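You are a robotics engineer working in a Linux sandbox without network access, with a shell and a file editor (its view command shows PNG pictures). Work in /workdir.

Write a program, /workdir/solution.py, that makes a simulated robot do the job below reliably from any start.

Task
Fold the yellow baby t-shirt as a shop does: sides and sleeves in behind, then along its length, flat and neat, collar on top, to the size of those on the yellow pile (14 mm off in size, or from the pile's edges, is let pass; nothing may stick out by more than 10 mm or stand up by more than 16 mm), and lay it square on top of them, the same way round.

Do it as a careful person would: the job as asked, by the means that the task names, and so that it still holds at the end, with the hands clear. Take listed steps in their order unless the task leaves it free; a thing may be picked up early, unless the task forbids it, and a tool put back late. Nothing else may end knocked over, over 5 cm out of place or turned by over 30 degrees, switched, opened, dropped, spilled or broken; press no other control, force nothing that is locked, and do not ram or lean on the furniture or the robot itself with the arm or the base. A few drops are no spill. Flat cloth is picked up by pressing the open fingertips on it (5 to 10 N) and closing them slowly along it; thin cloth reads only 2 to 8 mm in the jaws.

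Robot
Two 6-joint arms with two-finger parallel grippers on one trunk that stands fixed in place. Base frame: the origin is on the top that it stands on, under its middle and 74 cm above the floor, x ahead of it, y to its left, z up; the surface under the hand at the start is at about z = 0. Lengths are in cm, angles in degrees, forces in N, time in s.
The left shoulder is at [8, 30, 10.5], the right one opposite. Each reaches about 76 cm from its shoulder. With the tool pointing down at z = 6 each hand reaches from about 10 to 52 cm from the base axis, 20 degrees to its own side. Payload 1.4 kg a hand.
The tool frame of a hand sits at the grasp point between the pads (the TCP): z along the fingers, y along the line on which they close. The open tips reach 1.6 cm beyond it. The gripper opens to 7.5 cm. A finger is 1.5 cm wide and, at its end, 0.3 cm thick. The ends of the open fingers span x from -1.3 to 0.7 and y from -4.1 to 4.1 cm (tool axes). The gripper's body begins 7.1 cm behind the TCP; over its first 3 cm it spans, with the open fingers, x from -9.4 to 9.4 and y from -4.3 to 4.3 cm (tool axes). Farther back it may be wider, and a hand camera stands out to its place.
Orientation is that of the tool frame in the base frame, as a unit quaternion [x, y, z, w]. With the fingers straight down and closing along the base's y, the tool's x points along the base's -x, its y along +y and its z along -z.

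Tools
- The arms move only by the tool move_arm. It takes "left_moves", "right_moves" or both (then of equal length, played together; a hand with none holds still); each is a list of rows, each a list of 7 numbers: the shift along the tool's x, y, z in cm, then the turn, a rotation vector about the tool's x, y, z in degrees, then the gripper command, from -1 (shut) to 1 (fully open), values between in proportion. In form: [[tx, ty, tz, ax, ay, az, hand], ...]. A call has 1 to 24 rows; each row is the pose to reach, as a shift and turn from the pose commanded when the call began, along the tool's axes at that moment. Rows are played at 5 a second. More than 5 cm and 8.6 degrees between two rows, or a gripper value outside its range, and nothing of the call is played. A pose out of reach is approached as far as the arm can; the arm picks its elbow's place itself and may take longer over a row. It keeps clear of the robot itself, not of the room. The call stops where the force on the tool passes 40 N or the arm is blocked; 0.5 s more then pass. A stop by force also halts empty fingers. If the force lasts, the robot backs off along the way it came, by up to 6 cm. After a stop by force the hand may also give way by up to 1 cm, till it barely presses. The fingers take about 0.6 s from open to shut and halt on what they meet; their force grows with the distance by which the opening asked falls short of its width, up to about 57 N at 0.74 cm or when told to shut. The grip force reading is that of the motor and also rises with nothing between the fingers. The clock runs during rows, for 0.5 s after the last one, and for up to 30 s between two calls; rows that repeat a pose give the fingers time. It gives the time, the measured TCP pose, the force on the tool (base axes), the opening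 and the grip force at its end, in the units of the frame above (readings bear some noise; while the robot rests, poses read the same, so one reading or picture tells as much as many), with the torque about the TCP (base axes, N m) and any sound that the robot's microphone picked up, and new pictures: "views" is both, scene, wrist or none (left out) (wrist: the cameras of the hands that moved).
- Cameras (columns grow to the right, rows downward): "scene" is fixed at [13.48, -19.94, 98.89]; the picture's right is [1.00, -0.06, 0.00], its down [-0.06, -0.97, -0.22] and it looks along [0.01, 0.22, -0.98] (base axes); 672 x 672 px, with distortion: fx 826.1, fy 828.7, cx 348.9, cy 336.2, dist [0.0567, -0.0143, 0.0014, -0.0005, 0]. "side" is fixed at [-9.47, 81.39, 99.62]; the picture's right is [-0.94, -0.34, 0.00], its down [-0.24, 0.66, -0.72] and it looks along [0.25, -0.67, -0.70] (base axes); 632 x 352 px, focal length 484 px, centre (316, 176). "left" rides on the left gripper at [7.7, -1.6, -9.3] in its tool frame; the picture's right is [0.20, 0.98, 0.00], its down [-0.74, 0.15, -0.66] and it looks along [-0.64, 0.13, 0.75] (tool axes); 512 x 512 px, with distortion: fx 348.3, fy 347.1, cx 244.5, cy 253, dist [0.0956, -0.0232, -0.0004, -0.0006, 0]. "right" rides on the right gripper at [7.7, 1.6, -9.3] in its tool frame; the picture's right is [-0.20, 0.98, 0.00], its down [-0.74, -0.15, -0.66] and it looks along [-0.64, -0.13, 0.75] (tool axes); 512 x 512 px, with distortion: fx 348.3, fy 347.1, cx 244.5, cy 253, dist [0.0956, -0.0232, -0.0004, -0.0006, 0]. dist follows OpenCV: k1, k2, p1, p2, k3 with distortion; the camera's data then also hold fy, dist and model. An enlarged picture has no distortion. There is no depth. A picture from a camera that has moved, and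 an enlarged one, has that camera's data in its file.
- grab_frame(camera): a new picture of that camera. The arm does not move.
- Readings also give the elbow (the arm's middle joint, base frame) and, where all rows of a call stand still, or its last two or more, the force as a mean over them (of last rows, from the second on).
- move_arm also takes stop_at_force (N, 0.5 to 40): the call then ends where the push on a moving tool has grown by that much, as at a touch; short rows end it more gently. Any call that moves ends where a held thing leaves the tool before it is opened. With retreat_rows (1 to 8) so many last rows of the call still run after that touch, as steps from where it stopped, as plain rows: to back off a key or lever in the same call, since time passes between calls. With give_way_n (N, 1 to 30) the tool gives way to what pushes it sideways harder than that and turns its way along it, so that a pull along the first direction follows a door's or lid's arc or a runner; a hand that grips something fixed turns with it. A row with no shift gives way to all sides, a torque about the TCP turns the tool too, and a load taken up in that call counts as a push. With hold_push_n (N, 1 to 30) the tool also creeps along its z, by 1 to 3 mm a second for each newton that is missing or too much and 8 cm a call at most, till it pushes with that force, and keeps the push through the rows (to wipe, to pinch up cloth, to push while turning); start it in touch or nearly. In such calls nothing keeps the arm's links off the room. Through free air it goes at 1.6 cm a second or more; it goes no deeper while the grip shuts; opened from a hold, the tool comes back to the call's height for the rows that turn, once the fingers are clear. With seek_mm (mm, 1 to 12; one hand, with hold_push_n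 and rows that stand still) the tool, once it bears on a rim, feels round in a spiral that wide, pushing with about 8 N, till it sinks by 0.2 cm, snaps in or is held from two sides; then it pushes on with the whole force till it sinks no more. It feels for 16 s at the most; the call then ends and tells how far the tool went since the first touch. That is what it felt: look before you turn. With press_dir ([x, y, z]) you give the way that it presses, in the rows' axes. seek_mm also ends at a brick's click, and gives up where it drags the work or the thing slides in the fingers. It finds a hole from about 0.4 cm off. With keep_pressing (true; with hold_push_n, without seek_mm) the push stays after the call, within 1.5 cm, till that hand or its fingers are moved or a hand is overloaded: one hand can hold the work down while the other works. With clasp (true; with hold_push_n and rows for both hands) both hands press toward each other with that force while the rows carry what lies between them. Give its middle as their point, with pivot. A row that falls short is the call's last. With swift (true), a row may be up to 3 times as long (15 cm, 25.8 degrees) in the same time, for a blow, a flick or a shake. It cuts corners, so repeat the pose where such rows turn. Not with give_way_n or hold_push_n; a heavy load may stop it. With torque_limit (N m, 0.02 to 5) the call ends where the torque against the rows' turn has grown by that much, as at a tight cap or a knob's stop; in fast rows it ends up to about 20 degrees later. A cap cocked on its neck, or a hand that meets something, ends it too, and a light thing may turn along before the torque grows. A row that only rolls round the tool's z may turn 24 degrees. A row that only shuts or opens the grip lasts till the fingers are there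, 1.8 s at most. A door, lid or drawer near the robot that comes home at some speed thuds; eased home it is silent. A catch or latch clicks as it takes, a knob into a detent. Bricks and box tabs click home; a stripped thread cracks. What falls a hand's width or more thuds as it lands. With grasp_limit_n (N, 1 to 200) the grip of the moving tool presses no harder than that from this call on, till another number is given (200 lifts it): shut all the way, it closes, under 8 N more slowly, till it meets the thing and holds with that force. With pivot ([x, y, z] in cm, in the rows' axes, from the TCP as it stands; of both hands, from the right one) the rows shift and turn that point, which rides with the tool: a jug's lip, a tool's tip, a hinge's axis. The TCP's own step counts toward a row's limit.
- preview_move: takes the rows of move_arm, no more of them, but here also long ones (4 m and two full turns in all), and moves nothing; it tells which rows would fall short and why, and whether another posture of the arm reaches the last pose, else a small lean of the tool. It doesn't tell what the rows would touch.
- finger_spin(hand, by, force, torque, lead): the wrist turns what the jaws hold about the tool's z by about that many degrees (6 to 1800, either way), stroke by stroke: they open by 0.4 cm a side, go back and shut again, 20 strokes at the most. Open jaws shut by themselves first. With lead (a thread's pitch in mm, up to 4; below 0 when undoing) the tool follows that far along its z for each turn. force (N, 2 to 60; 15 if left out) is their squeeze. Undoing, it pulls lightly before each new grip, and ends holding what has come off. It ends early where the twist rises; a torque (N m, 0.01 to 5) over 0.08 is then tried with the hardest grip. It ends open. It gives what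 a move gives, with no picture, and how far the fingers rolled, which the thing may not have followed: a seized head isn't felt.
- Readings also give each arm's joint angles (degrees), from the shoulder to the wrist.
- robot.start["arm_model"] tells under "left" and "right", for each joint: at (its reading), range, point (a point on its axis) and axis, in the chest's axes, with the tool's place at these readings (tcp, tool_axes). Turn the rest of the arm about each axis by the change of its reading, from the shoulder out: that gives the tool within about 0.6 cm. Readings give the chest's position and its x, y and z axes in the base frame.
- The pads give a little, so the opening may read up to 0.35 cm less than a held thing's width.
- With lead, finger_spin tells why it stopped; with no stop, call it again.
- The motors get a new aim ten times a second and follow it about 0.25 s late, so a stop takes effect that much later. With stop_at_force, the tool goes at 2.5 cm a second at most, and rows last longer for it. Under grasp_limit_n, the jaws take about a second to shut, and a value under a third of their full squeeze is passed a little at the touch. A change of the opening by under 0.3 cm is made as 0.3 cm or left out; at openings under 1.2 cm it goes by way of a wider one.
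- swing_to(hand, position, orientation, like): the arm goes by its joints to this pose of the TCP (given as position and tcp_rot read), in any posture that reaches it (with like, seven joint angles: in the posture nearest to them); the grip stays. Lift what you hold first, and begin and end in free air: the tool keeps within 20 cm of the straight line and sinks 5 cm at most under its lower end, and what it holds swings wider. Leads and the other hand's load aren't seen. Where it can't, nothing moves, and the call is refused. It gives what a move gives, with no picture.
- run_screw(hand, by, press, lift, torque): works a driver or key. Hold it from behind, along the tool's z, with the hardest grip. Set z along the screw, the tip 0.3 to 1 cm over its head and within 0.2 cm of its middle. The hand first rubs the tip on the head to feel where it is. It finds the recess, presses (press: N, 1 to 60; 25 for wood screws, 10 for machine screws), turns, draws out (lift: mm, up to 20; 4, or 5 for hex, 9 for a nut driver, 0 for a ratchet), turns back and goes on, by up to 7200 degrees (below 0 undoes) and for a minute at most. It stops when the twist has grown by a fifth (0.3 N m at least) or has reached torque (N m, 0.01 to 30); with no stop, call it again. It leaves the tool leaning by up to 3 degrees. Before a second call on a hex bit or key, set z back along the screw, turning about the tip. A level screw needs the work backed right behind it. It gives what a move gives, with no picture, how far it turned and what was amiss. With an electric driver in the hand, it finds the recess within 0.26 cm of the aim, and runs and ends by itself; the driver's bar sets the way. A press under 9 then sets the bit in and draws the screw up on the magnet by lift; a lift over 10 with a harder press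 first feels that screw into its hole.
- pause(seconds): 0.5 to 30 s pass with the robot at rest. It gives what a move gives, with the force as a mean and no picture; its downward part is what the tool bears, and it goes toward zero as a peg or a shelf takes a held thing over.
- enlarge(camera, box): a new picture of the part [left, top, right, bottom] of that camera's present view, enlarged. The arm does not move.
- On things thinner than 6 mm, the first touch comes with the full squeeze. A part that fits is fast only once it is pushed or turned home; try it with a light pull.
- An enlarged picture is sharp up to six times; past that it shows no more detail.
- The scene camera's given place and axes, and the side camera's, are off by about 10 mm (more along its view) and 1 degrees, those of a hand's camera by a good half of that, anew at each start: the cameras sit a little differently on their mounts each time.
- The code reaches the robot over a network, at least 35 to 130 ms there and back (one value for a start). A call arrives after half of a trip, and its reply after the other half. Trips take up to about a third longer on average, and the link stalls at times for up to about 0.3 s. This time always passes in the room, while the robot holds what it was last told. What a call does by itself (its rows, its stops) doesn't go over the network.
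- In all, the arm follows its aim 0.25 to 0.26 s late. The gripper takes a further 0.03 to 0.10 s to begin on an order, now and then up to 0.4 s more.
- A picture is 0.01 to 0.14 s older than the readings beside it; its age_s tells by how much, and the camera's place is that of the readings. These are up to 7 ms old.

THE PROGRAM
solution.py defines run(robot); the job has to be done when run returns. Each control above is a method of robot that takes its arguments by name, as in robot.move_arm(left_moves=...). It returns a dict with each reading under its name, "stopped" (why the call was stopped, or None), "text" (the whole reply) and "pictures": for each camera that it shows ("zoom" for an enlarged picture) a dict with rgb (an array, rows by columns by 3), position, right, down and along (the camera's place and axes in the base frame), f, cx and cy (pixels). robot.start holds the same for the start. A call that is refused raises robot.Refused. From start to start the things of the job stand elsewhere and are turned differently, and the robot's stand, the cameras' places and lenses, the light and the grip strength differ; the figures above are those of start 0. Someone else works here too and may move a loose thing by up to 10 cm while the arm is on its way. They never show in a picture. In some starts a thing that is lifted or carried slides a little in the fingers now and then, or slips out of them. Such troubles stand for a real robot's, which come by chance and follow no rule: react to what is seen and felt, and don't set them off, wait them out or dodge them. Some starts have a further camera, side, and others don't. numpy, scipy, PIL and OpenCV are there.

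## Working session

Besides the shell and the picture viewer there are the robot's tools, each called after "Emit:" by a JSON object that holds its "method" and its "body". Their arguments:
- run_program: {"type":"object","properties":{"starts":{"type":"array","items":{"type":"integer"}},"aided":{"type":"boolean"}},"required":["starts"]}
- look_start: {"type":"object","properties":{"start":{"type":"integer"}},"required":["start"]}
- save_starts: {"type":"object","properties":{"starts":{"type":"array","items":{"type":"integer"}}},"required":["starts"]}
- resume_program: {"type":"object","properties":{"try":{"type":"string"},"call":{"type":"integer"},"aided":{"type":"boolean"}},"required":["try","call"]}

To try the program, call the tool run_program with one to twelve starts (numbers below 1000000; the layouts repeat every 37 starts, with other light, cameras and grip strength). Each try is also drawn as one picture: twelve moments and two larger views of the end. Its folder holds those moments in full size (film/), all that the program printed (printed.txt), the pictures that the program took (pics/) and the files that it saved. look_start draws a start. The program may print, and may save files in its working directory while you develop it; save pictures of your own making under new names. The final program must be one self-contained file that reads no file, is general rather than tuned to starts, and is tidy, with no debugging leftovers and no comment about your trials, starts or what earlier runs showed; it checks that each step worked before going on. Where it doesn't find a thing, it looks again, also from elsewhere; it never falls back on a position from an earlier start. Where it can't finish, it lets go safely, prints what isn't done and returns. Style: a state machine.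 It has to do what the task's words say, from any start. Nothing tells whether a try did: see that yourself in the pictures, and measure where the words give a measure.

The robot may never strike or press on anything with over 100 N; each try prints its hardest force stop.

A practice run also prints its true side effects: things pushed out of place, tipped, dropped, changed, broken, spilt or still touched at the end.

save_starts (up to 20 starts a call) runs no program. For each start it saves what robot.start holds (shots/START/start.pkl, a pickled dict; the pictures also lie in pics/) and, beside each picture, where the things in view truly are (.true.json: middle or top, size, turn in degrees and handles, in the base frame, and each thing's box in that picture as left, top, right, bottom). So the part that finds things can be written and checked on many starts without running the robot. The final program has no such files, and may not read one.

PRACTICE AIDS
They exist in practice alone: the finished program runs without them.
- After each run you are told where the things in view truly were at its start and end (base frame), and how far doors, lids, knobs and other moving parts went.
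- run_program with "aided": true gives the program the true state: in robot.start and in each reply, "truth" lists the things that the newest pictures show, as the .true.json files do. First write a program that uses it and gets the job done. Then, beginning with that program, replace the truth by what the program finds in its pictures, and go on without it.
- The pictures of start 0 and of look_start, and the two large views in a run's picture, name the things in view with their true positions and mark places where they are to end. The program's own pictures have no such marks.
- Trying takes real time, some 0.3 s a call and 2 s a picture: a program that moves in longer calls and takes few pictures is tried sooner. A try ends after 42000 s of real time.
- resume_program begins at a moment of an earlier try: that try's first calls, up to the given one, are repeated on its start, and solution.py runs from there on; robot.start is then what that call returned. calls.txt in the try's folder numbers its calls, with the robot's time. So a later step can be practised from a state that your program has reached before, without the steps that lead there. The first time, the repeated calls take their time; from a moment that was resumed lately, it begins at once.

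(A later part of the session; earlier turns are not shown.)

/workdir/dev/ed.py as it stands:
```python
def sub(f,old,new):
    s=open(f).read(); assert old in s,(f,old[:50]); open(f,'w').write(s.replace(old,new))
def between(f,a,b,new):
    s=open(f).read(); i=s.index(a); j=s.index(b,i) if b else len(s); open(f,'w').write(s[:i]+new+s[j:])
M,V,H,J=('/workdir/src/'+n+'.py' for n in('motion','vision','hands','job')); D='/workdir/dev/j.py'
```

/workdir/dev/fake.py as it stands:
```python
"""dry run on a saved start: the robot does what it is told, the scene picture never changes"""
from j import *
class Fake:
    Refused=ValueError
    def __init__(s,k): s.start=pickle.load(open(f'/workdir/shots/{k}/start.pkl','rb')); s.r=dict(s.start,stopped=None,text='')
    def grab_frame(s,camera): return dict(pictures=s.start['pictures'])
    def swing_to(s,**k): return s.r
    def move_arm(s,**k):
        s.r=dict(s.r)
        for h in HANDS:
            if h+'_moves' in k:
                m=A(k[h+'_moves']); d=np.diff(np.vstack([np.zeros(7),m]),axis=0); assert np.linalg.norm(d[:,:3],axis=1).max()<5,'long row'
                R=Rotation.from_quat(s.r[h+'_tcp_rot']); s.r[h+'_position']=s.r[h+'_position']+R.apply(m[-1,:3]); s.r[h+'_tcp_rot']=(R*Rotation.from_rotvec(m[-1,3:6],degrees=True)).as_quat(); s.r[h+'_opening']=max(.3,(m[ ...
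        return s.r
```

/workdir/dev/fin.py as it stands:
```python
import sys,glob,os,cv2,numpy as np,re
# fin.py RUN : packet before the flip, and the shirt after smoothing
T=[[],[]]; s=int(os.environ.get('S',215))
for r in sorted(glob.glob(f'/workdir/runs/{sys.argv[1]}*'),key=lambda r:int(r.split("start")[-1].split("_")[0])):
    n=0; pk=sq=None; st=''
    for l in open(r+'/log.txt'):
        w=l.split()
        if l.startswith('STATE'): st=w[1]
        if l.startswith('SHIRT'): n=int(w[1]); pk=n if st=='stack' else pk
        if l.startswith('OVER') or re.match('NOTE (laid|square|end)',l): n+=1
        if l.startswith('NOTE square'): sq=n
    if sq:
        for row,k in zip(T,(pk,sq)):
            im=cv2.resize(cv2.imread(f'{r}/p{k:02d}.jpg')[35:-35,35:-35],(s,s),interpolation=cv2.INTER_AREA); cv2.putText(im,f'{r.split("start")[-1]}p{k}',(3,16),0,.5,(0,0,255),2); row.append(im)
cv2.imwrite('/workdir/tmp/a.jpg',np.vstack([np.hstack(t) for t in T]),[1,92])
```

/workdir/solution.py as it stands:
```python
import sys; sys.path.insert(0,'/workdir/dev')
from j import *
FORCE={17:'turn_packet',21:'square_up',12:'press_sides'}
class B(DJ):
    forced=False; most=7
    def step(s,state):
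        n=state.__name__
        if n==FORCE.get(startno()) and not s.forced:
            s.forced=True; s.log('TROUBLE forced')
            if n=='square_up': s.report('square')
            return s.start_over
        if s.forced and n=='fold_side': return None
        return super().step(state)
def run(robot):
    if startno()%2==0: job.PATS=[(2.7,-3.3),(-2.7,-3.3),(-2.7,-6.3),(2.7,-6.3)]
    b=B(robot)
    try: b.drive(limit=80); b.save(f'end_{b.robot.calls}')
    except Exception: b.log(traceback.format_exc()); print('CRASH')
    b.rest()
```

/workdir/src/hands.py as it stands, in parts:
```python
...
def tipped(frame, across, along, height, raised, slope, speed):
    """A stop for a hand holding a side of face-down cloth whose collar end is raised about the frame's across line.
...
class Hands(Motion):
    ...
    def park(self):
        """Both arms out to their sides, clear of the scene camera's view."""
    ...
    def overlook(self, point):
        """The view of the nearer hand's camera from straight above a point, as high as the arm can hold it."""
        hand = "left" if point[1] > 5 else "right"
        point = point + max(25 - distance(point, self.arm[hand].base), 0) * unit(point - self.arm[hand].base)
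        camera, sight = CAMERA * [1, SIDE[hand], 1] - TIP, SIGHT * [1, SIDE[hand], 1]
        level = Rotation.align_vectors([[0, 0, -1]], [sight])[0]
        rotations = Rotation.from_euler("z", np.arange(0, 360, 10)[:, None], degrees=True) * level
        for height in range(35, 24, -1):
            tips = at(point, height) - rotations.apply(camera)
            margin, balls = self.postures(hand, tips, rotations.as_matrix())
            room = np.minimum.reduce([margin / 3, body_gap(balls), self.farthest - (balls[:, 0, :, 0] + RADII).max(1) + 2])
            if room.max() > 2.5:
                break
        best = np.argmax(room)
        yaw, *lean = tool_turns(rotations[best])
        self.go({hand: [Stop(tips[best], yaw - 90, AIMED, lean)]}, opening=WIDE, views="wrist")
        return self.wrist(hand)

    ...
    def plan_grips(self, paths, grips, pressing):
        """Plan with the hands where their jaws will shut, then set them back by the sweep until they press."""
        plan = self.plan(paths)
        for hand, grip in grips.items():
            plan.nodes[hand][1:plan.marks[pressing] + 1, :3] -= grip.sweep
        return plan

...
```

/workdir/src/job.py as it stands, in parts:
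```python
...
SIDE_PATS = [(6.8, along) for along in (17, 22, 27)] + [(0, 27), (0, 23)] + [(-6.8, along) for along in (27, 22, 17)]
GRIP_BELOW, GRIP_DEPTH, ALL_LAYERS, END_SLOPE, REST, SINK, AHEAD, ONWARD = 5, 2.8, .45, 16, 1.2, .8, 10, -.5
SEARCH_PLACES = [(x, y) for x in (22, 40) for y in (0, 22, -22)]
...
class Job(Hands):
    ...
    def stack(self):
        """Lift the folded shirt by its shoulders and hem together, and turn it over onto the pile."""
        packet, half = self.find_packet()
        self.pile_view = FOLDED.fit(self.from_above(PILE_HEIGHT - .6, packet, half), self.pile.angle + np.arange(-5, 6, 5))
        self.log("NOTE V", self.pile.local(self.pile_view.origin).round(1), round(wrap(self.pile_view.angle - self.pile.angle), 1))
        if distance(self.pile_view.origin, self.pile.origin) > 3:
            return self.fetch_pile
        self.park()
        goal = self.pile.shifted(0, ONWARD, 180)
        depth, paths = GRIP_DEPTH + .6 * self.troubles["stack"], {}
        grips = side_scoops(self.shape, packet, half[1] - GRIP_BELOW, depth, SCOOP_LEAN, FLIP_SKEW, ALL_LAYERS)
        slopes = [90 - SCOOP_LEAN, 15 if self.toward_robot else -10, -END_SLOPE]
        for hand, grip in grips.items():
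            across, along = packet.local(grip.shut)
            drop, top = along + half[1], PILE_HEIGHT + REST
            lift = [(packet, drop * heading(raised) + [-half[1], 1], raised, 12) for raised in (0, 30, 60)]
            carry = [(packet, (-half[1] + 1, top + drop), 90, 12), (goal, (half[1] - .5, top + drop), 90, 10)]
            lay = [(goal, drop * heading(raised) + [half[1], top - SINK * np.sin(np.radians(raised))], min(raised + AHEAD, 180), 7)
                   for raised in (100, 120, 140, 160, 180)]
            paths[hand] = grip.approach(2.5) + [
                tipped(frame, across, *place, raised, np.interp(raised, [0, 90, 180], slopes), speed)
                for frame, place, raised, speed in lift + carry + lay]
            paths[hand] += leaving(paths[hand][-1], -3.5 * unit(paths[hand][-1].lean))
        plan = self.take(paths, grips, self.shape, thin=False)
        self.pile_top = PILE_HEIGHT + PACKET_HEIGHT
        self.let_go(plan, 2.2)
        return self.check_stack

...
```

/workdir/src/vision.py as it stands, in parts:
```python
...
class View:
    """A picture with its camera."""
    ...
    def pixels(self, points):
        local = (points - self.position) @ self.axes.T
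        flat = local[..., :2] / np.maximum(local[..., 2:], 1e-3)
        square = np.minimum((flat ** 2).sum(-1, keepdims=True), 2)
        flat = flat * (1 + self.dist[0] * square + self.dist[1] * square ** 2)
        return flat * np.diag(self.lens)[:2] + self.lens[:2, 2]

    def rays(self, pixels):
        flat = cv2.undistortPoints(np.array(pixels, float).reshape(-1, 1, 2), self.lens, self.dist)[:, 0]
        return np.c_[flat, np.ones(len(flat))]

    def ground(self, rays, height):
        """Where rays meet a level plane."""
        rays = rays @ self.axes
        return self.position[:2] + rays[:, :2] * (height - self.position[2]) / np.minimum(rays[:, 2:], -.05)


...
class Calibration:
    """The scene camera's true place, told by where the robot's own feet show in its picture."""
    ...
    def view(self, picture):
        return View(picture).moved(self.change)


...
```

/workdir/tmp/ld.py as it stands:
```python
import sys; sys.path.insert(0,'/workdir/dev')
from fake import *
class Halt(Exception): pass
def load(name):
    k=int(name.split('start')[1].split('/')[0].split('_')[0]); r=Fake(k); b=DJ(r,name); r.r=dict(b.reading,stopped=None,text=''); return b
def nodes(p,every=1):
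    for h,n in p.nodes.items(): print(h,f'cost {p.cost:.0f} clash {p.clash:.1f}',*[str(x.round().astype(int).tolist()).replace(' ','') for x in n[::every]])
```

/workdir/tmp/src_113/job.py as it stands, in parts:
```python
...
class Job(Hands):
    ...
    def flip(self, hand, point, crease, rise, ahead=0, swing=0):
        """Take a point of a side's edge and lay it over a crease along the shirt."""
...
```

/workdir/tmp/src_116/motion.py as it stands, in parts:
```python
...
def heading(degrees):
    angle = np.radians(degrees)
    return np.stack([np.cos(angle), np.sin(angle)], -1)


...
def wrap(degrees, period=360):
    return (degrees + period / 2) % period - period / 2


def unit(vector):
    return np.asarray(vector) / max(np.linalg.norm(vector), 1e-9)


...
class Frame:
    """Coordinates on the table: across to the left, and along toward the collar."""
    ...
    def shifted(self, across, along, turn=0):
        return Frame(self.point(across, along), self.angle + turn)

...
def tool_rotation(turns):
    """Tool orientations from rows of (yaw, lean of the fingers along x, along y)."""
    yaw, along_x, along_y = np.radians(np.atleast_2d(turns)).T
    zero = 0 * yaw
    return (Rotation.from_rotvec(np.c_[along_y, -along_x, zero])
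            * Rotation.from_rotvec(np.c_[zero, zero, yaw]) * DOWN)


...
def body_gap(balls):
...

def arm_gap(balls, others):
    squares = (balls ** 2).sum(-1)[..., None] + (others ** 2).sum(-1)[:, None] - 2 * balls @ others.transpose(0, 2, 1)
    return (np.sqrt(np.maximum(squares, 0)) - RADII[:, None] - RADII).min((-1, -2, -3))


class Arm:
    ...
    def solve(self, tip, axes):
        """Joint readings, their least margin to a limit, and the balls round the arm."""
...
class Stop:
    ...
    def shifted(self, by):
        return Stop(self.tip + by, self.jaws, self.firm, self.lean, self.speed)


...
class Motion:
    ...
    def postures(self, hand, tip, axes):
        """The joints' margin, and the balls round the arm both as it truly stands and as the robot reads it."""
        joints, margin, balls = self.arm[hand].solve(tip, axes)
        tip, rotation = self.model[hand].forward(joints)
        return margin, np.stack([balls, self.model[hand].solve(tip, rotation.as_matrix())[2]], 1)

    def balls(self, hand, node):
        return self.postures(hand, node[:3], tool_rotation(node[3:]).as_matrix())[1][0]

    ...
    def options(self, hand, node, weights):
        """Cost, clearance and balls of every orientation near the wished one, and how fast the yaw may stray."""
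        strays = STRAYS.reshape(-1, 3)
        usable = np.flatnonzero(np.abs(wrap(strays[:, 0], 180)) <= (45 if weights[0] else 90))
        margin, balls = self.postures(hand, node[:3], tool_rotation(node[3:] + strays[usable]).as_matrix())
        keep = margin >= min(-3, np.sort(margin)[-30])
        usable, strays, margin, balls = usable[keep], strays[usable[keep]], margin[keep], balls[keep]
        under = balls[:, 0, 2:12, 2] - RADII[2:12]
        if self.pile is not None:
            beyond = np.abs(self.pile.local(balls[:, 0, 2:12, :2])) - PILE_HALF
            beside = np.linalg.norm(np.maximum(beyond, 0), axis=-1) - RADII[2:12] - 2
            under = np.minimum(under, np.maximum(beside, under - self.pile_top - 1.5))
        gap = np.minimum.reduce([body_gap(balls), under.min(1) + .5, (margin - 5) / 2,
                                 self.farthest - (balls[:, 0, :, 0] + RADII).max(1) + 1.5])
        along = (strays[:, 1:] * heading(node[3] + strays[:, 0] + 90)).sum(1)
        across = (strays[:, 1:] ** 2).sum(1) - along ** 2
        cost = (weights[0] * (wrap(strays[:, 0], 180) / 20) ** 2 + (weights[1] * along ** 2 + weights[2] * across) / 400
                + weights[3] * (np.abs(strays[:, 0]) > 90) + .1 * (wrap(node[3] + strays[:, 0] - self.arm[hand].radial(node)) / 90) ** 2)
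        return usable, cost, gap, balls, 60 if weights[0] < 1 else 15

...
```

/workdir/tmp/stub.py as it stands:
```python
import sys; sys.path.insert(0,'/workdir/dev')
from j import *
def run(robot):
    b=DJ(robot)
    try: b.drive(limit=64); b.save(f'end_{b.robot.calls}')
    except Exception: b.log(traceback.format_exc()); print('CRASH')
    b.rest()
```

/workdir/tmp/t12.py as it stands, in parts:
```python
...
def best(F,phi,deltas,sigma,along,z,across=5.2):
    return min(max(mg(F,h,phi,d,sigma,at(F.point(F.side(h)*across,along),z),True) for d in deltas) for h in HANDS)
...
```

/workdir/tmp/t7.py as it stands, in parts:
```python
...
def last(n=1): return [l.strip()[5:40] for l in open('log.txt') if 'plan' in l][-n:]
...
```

View /workdir/tmp/a.jpg

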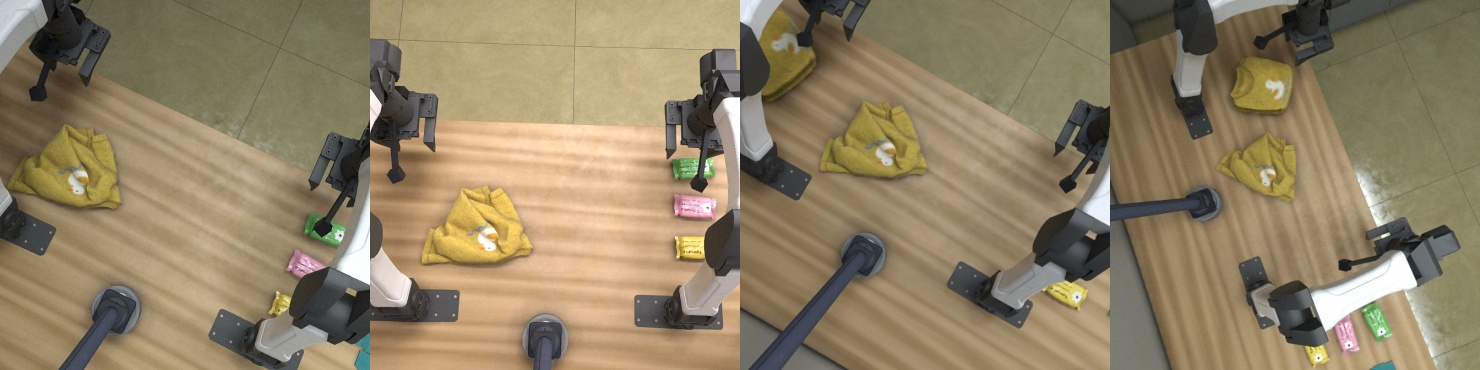

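```bash
cd /workdir; cat > tmp/e15.py <<'E'
import sys,pickle,json,glob; sys.path.insert(0,'/workdir/src')
from job import *
xs=np.arange(-30,62,.25)
for k in (1,3,5,6,7,8,9,10,11,13,14,15,18,19,21,22,23,24,25,28,30,35,36):
    st=pickle.load(open(f'shots/{k}/start.pkl','rb')); v=Calibration(st['pictures']['scene']).view(st['pictures']['scene']); o=[]
    for v in (v,View(st['pictures']['side'])):
        P=np.stack(np.meshgrid(xs,np.arange(-60,60,.5),[0],indexing='ij'),-1)[:,:,0]
        L=cv2.remap(v.labels,v.pixels(P).astype(np.float32),None,cv2.INTER_NEAREST); seen=(L!=UNSEEN).sum(1); top=np.isin(L,(TABLE,CLOTH)).sum(1)
        off=(seen>15)&(top<.12*seen); b=xs[off&(xs<0)]; f=xs[off&(xs>35)]
        o.append((float(b.max()) if len(b) else f'<{xs[seen>15].min()}',float(f.min()) if len(f) else None))
    print(k,*o,end=' | ')
E
python3 tmp/e15.py
```

```text
1 ('<-18.5', 45.5) (-26.5, 46.0) | 3 ('<-13.25', 50.75) ('<-28.0', 50.75) | 5 (-24.75, 45.5) ('<-30.0', 46.25) | 6 ('<-7.5', 50.5) (-21.0, 50.5) | 7 ('<-14.5', 45.75) (-26.5, 46.5) | 8 ('<-8.25', 50.5) (-22.25, None) | 9 (-19.25, 50.75) (-21.0, 50.25) | 10 (-24.75, 45.5) (-24.75, 47.75) | 11 ('<-15.5', 50.25) ('<-30.0', 53.0) | 13 (-24.75, 45.75) (-26.25, 47.0) | 14 ('<-10.5', 50.5) (-19.0, 52.5) | 15 (-19.5, 50.5) ('<-30.0', None) | 18 ('<-9.0', 51.0) (-19.75, 51.0) | 19 ('<-10.0', 50.25) (-28.5, 51.25) | 21 (-24.5, 45.75) ('<-30.0', 45.25) | 22 (-24.5, 45.75) (-24.0, 46.75) | 23 ('<-20.25', 45.5) (-24.75, 46.0) | 24 ('<-10.25', 45.5) (-25.75, 46.25) | 25 (-19.5, 50.5) (-21.5, 51.25) | 28 ('<-17.5', 45.5) (-24.5, 46.5) | 30 ('<-6.25', 49.75) ('<-23.5', 52.25) | 35 ('<-12.25', 45.5) (-26.75, 46.25) | 36 ('<-30.0', 40.75) ('<-30.0', None) | 
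```

```bash
cd /workdir; python3 - <<'E'
import sys,pickle; sys.path.insert(0,'/workdir/src')
from job import *
T=[]
for k in (1,6,9,0):
    st=pickle.load(open(f'shots/{k}/start.pkl','rb')); v=View(st['pictures']['side']); im=v.rgb[...,::-1].copy()
    for p in ([-8,-42,0],[-8,-42,27]): cv2.circle(im,tuple(v.pixels(np.array(p,float)).astype(int).tolist()),3,(0,0,255),-1)
    T.append(cv2.resize(im,(632,352)))
cv2.imwrite('tmp/a.jpg',np.vstack([np.hstack(T[:2]),np.hstack(T[2:])]))
E
```

```text
(no output)
```

View /workdir/tmp/a.jpg

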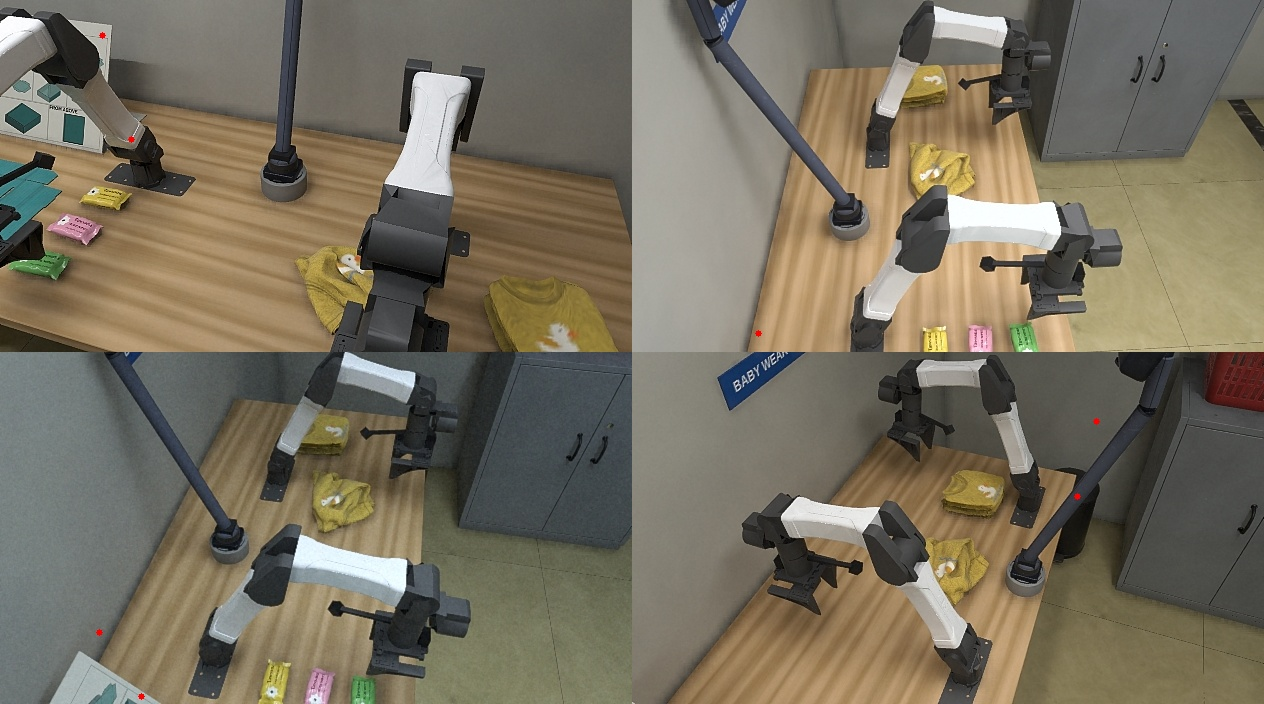

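```bash
cd /workdir; python3 - <<'E'
import sys,pickle,json,glob; sys.path.insert(0,'/workdir/src')
from job import *
st=pickle.load(open(f'shots/1/start.pkl','rb')); v=View(st['pictures']['side']); print(v.rgb.shape,v.position)
s=np.array([v.rgb.shape[1]/632,v.rgb.shape[0]/352])
g=lambda p,z:v.ground(v.rays([np.array(p)*s]),z)[0].round(1)
print('bottom',g((103,152),0),g((0,133),0),'top',[(z,g((112,25),z).tolist()) for z in (24,27,30,33)],'pack',g((105,198),2),'plate',g((150,180),0))
st=pickle.load(open(f'shots/9/start.pkl','rb')); v=View(st['pictures']['side']); s=np.array([v.rgb.shape[1]/632,v.rgb.shape[0]/352])
print('9 top',[(z,g((80,301),z).tolist()) for z in (24,27,30,33)],'bottom edge',g((160,351),0),'pack',g((275,330),2))
for k in (1,3,5,6,7,8,9,10,11,13,14,15,18,19,21,22,23,24,25,28,30,35,36):
    P=[]
    for f in glob.glob(f'shots/{k}/pics/*.true.json'):
        T=json.load(open(f)); T=T['things'] if isinstance(T,dict) else T; P+=[x['centre'][:2] for x in T if x['name'].startswith('rose')]
    print(k,P[:1],end=' ')
E
```

```text
(352, 632, 3) [76.07 31.35 67.18]
bottom [ -1.2 -45.5] [ -0.9 -76. ] top [(24, [-20.5, -49.3]), (27, [-13.8, -43.7]), (30, [-7.1, -38.1]), (33, [-0.4, -32.5])] pack [ 15.3 -32.5] plate [  5.2 -28.6]
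9 top [(24, [-11.2, -44.9]), (27, [-9.4, -46.2]), (30, [-7.5, -47.5]), (33, [-5.7, -48.8])] bottom edge [ -3.6 -42.6] pack [ 19.6 -34.9]
1 [[25.0, -34.5]] 3 [[30.0, -39.5]] 5 [] 6 [[30.0, -34.5]] 7 [[25.0, -34.5]] 8 [[30.0, -34.5]] 9 [[30.0, -34.5]] 10 [[25.0, -49.5]] 11 [[30.0, -39.5]] 13 [[25.0, -39.5]] 14 [[30.0, -44.5]] 15 [[30.0, -39.5]] 18 [[30.0, -49.5]] 19 [[30.0, -44.5]] 21 [[25.0, -54.5]] 22 [[25.0, -54.5]] 23 [] 24 [[25.0, -39.5]] 25 [[30.0, -39.5]] 28 [] 30 [] 35 [[25.0, -34.5]] 36 [[20.0, -49.5]] 
```

```bash
cd /workdir
cat > tmp/e16.py <<'E'
from ld import *
b=load('117_start6/stack_'+sorted(__import__('glob').glob('/workdir/runs/117_start6/stack_*'))[0].split('_')[-1][:-4])
def board(B):
    n=unit(A([28,12.])); x=(B[...,[0,2]]-[3,0])@n; y=44-np.abs(B[...,1]); z=B[...,2]-28
    d=np.stack([x,y,z],-1); return np.linalg.norm(np.maximum(d,0),axis=-1)+np.minimum(d.max(-1),0)
goal=Frame((17,0),0).shifted(0,.5); half=8.9; drop=12.8; top=7.2
for X in (17,19,22):
  for raised in (90,100,120,140,160,180):
    o=[]; goal=Frame((X+.5,0),0)
    place=drop*heading(raised)+[half,top-SINK*np.sin(np.radians(raised))]
    for skew in (17,30,42):
        hands.FLIP_SKEW=skew; best=None
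        for slope in range(-40,41,5):
            s=tipped(goal,-5.2,*place,min(raised+AHEAD,180) if raised>90 else 90,slope,7); node=np.r_[s.tip,s.jaws+90,s.lean]
            for sw in (0,180):
                m,B=b.postures('right',node[:3],tool_rotation(node[3:]+[sw,0,0]).as_matrix())
                if sw==0 and raised==90 and slope==15 and skew==17 and X==17: print('ref',m)
                g=min(board(B[0,0,8:]).min()-5.5,(m[0]-5)/2,body_gap(B)[0])
                if sw==SW if 'SW' in dir() else True:
                    o2=(g,slope,sw)
                    if best is None or g>best[0]: best=o2
        o.append(f'sk{skew}: {best[0]:.1f} sl{best[1]} {best[2]}')
    print(X,raised,place.round(),*o,sep=' | ')
E
cd tmp/dry; PYTHONPATH=$PYTHONPATH:/workdir/tmp python3 ../e16.py
```

```text
ref [-38.03520834]
17 | 90 | [ 9. 19.] | sk17: 9.8 sl0 180 | sk30: 12.0 sl-10 180 | sk42: 12.0 sl0 180
17 | 100 | [ 7. 19.] | sk17: 9.9 sl-15 180 | sk30: 11.7 sl-20 180 | sk42: 11.4 sl-15 180
17 | 120 | [ 3. 18.] | sk17: 11.9 sl-30 0 | sk30: 11.0 sl-35 0 | sk42: 10.2 sl-35 180
17 | 140 | [-1. 15.] | sk17: 9.8 sl-40 0 | sk30: 7.0 sl-40 0 | sk42: 8.1 sl-40 180
17 | 160 | [-3. 11.] | sk17: 4.3 sl-40 180 | sk30: 6.3 sl-40 180 | sk42: 4.2 sl-40 180
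17 | 180 | [-4.  7.] | sk17: 2.3 sl-40 180 | sk30: 3.3 sl-40 180 | sk42: 1.1 sl-40 180
19 | 90 | [ 9. 19.] | sk17: 10.3 sl0 180 | sk30: 12.2 sl-5 180 | sk42: 12.3 sl0 180
19 | 100 | [ 7. 19.] | sk17: 9.9 sl-10 180 | sk30: 11.6 sl-15 180 | sk42: 11.9 sl-15 180
19 | 120 | [ 3. 18.] | sk17: 12.2 sl-30 0 | sk30: 11.7 sl-30 0 | sk42: 10.3 sl-30 180
19 | 140 | [-1. 15.] | sk17: 11.4 sl-40 0 | sk30: 8.9 sl-40 0 | sk42: 8.3 sl-40 180
19 | 160 | [-3. 11.] | sk17: 4.5 sl-40 0 | sk30: 6.2 sl-40 180 | sk42: 5.6 sl-40 180
19 | 180 | [-4.  7.] | sk17: 2.3 sl-40 180 | sk30: 4.0 sl-40 180 | sk42: 2.2 sl-40 0
22 | 90 | [ 9. 19.] | sk17: 11.6 sl5 180 | sk30: 12.6 sl-5 180 | sk42: 12.4 sl5 180
22 | 100 | [ 7. 19.] | sk17: 10.5 sl-5 180 | sk30: 12.1 sl-15 180 | sk42: 12.0 sl-10 180
22 | 120 | [ 3. 18.] | sk17: 11.9 sl-30 0 | sk30: 12.2 sl-30 0 | sk42: 11.8 sl-30 180
22 | 140 | [-1. 15.] | sk17: 12.0 sl-40 0 | sk30: 11.1 sl-40 0 | sk42: 9.4 sl-40 0
22 | 160 | [-3. 11.] | sk17: 8.3 sl-40 0 | sk30: 5.4 sl-40 180 | sk42: 7.7 sl-40 180
22 | 180 | [-4.  7.] | sk17: 5.4 sl-40 0 | sk30: 3.8 sl-40 180 | sk42: 3.6 sl-40 180
```

```bash
cd /workdir; cat > tmp/x2.py <<'E'
import sys; sys.path.insert(0,'/workdir/dev')
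from ed import *
sub(M,'''def arm_gap(balls, others):''','''def rear_gap(balls):
    """Clearance of forearm, elbow and upper arm from the unseen space behind the arms' outer sides."""
    x, y, z = np.moveaxis(balls[..., 9:, :], -1, 0)
    beyond = np.stack([.92 * (x - 3) + .4 * z, 44 - np.abs(y), z - 28])
    return (np.linalg.norm(np.maximum(beyond, 0), axis=0) + np.minimum(beyond.max(0), 0) - RADII[9:]).min(-1)


def arm_gap(balls, others):''')
sub(M,'gap = np.minimum.reduce([body_gap(balls), under.min(1) + .5,','gap = np.minimum.reduce([body_gap(balls), rear_gap(balls[:, 0]), under.min(1) + .5,')
sub(J,"slopes = [90 - SCOOP_LEAN, 15 if self.toward_robot else -10, -END_SLOPE]","slopes = SLOPES_TOWARD if self.toward_robot else SLOPES_AWAY")
sub(J,"np.interp(raised, [0, 90, 180], slopes)","np.interp(raised, [0, 90, 135, 180], slopes)")
sub(J,"GRIP_BELOW, GRIP_DEPTH, ALL_LAYERS, END_SLOPE, REST, SINK, AHEAD, ONWARD = 5, 2.8, .45, 16, 1.2, .8, 10, -.5","GRIP_BELOW, GRIP_DEPTH, ALL_LAYERS, REST, SINK, AHEAD, ONWARD = 5, 2.8, .45, 1.2, .8, 10, -.5\n# The fingers' slope out of the cloth when it is raised by 0, 90, 135 and 180 degrees.\nSLOPES_TOWARD, SLOPES_AWAY = (90 - SCOOP_LEAN, 15, 0, -16), (90 - SCOOP_LEAN, -10, -13, -16)")
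E
python3 tmp/x2.py; cat > tmp/e17.py <<'E'
from ld import *
import glob
def flip(run,**kw):
    nm=sorted(glob.glob(f'/workdir/runs/{run}/stack_*.pkl'))[0][14:-4]; b=load(nm); b.__dict__.update(kw); sh=b.shape
    def fp():
        f,h=sh.box(b.frame.angle,40); return f,h
    b.find_packet=fp; b.confirm=lambda s:None; b.from_above=lambda *a:b.shape; job.FOLDED.fit=lambda *a:b.pile; P=[]
    def take(paths,grips,*a,**k): P.append((b.plan_grips(paths,grips,3),paths)); raise Halt
    b.take=take
    try: b.stack()
    except Halt: pass
    p,paths=P[0]; st=[]
    for h in HANDS: st.append(max(np.degrees((tool_rotation(p.nodes[h][m,3:])[0].inv()*tool_rotation([s.jaws+90+180*round(wrap(p.nodes[h][m,3]-s.jaws-90)/180),*s.lean])[0]).magnitude()) for s,m in list(zip(paths[h],p.marks))[4:-2]))
    return b,p,f'{p.cost:.0f}/{p.clash:.1f}/{max(st):.0f}'
if __name__=='__main__':
  for sl in eval(sys.argv[1]):
    job.SLOPES_TOWARD=(56,*sl); print(sl,*[flip(r)[2] for r in ('117_start1','117_start6','117_start10','116_start28')],flush=True)
E
cd tmp/dry; PYTHONPATH=$PYTHONPATH:/workdir/tmp python3 ../e17.py "[(15,0,-16),(5,-10,-16),(5,-20,-16),(5,-25,-25),(0,-20,-30),(-5,-30,-30)]"
```

```text
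(15, 0, -16) 74/-1.1/24 65/-1.0/24 71/-0.9/25 67/-0.7/28
(5, -10, -16) 58/-0.9/24 52/-1.1/28 57/-0.9/24 54/-0.7/28
(5, -20, -16) 47/-1.1/24 41/-1.0/24 45/-0.9/24 43/-0.7/25
(5, -25, -25) 26/-1.2/16 24/-0.9/17 28/-1.4/21 25/-0.9/21
(0, -20, -30) 22/-0.9/22 21/-0.9/16 22/-0.9/16 22/-1.0/11
(-5, -30, -30) 15/-1.2/16 14/-1.4/16 15/-0.9/16 16/-1.1/11
```

```bash
cd /workdir; sed -i 's/(90 - SCOOP_LEAN, 15, 0, -16)/(90 - SCOOP_LEAN, 0, -25, -20)/' src/job.py; python3 - <<'E'
import sys; sys.path.insert(0,'/workdir/dev')
from ed import *
sub(H,"room = np.minimum.reduce([margin / 3, body_gap(balls), self.farthest - (balls[:, 0, :, 0] + RADII).max(1) + 2])","room = np.minimum.reduce([margin / 3, body_gap(balls), rear_gap(balls[:, 0]) + 2,\n                                      self.farthest - (balls[:, 0, :, 0] + RADII).max(1) + 2])")
E
awk '/STATE survey/{f++} f==1' runs/117_start9/log.txt | cut -c1-150 | head -14; ls runs/117_start9/*.pkl | tr '\n' ' '; cat > tmp/e18.py <<'E'
from ld import *
import glob
b=load(sorted(glob.glob('/workdir/runs/117_start9/survey_*.pkl'))[-1][14:-4]); print({h:b.aim[h].round() for h in HANDS})
try: b.park()
except Trouble as e: print(e)
nodes(b.last); n=b.last.nodes['left']; print(b.arm['left'].solve(n[:,:3],tool_rotation(n[:,3:]).as_matrix())[0].round())
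E
cd tmp/dry; PYTHONPATH=$PYTHONPATH:/workdir/tmp python3 ../e18.py
```

```text
STATE survey call 52
  plan cost=2 clash=-2.4
  #53 t=86 w=113 |r [ 14.8 -50.3  13.9] d=[-0.2 -0.3 -0.1] [39. 17. -2.] o=0.0 f=-2.3
  plan cost=1018 clash=99.0
TROUBLE no clear path for the arms
  #55 t=88 w=117 |l [15.  50.1 14. ] d=[-0.   0.1  0. ] [-39.   1.  10.] o=2.49 f=0.8 |r [ 14.7 -50.2  13.8] d=[-0.3 -0.2 -0.2] [39. 17. -2.] o=2.49 f
runs/117_start9/end_62.pkl runs/117_start9/give_up_61.pkl runs/117_start9/learn_arms_0.pkl runs/117_start9/survey_52.pkl runs/117_start9/survey_55.pkl runs/117_start9/survey_57.pkl runs/117_start9/survey_59.pkl {'left': array([ 15.,  50.,  14., -39.,   1.,  10.]), 'right': array([ 15., -50.,  14.,  39.,  17.,  -2.])}
left cost 1018 clash 99.0 [15,50,14,-39,1,10] [18,50,16,-96,-10,47] [20,49,19,-182,28,4]
[[ -49.  -21.  116.   77.   96.  -89.]
 [ -13.  -30.  135.   74.  138. -109.]
 [ -84.  -22.  114.   80.   63.   97.]]
```

```bash
cd /workdir && wc -l src/* dev/*.py && cat solution.py && cat tmp/stub.py && python3 dev/fin.py 117 | head -60
```

```text
      0 src/__pycache__
    333 src/hands.py
      6 src/head.txt
    587 src/job.py
    473 src/motion.py
    458 src/vision.py
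     15 dev/after.py
     10 dev/build.py
     15 dev/draw.py
    127 dev/e.py
      5 dev/ed.py
     14 dev/fake.py
     15 dev/fin.py
     31 dev/g.py
     13 dev/grid.py
     72 dev/h.py
     88 dev/j.py
     13 dev/k.py
      9 dev/last.py
    129 dev/lib.py
    190 dev/mot.py
    305 dev/p.py
      9 dev/row.py
     15 dev/seq.py
      7 dev/st.py
     78 dev/steps.py
     13 dev/sum.py
     20 dev/tv.py
     18 dev/x.py
   3068 totalwc: src/__pycache__: Is a directory
```

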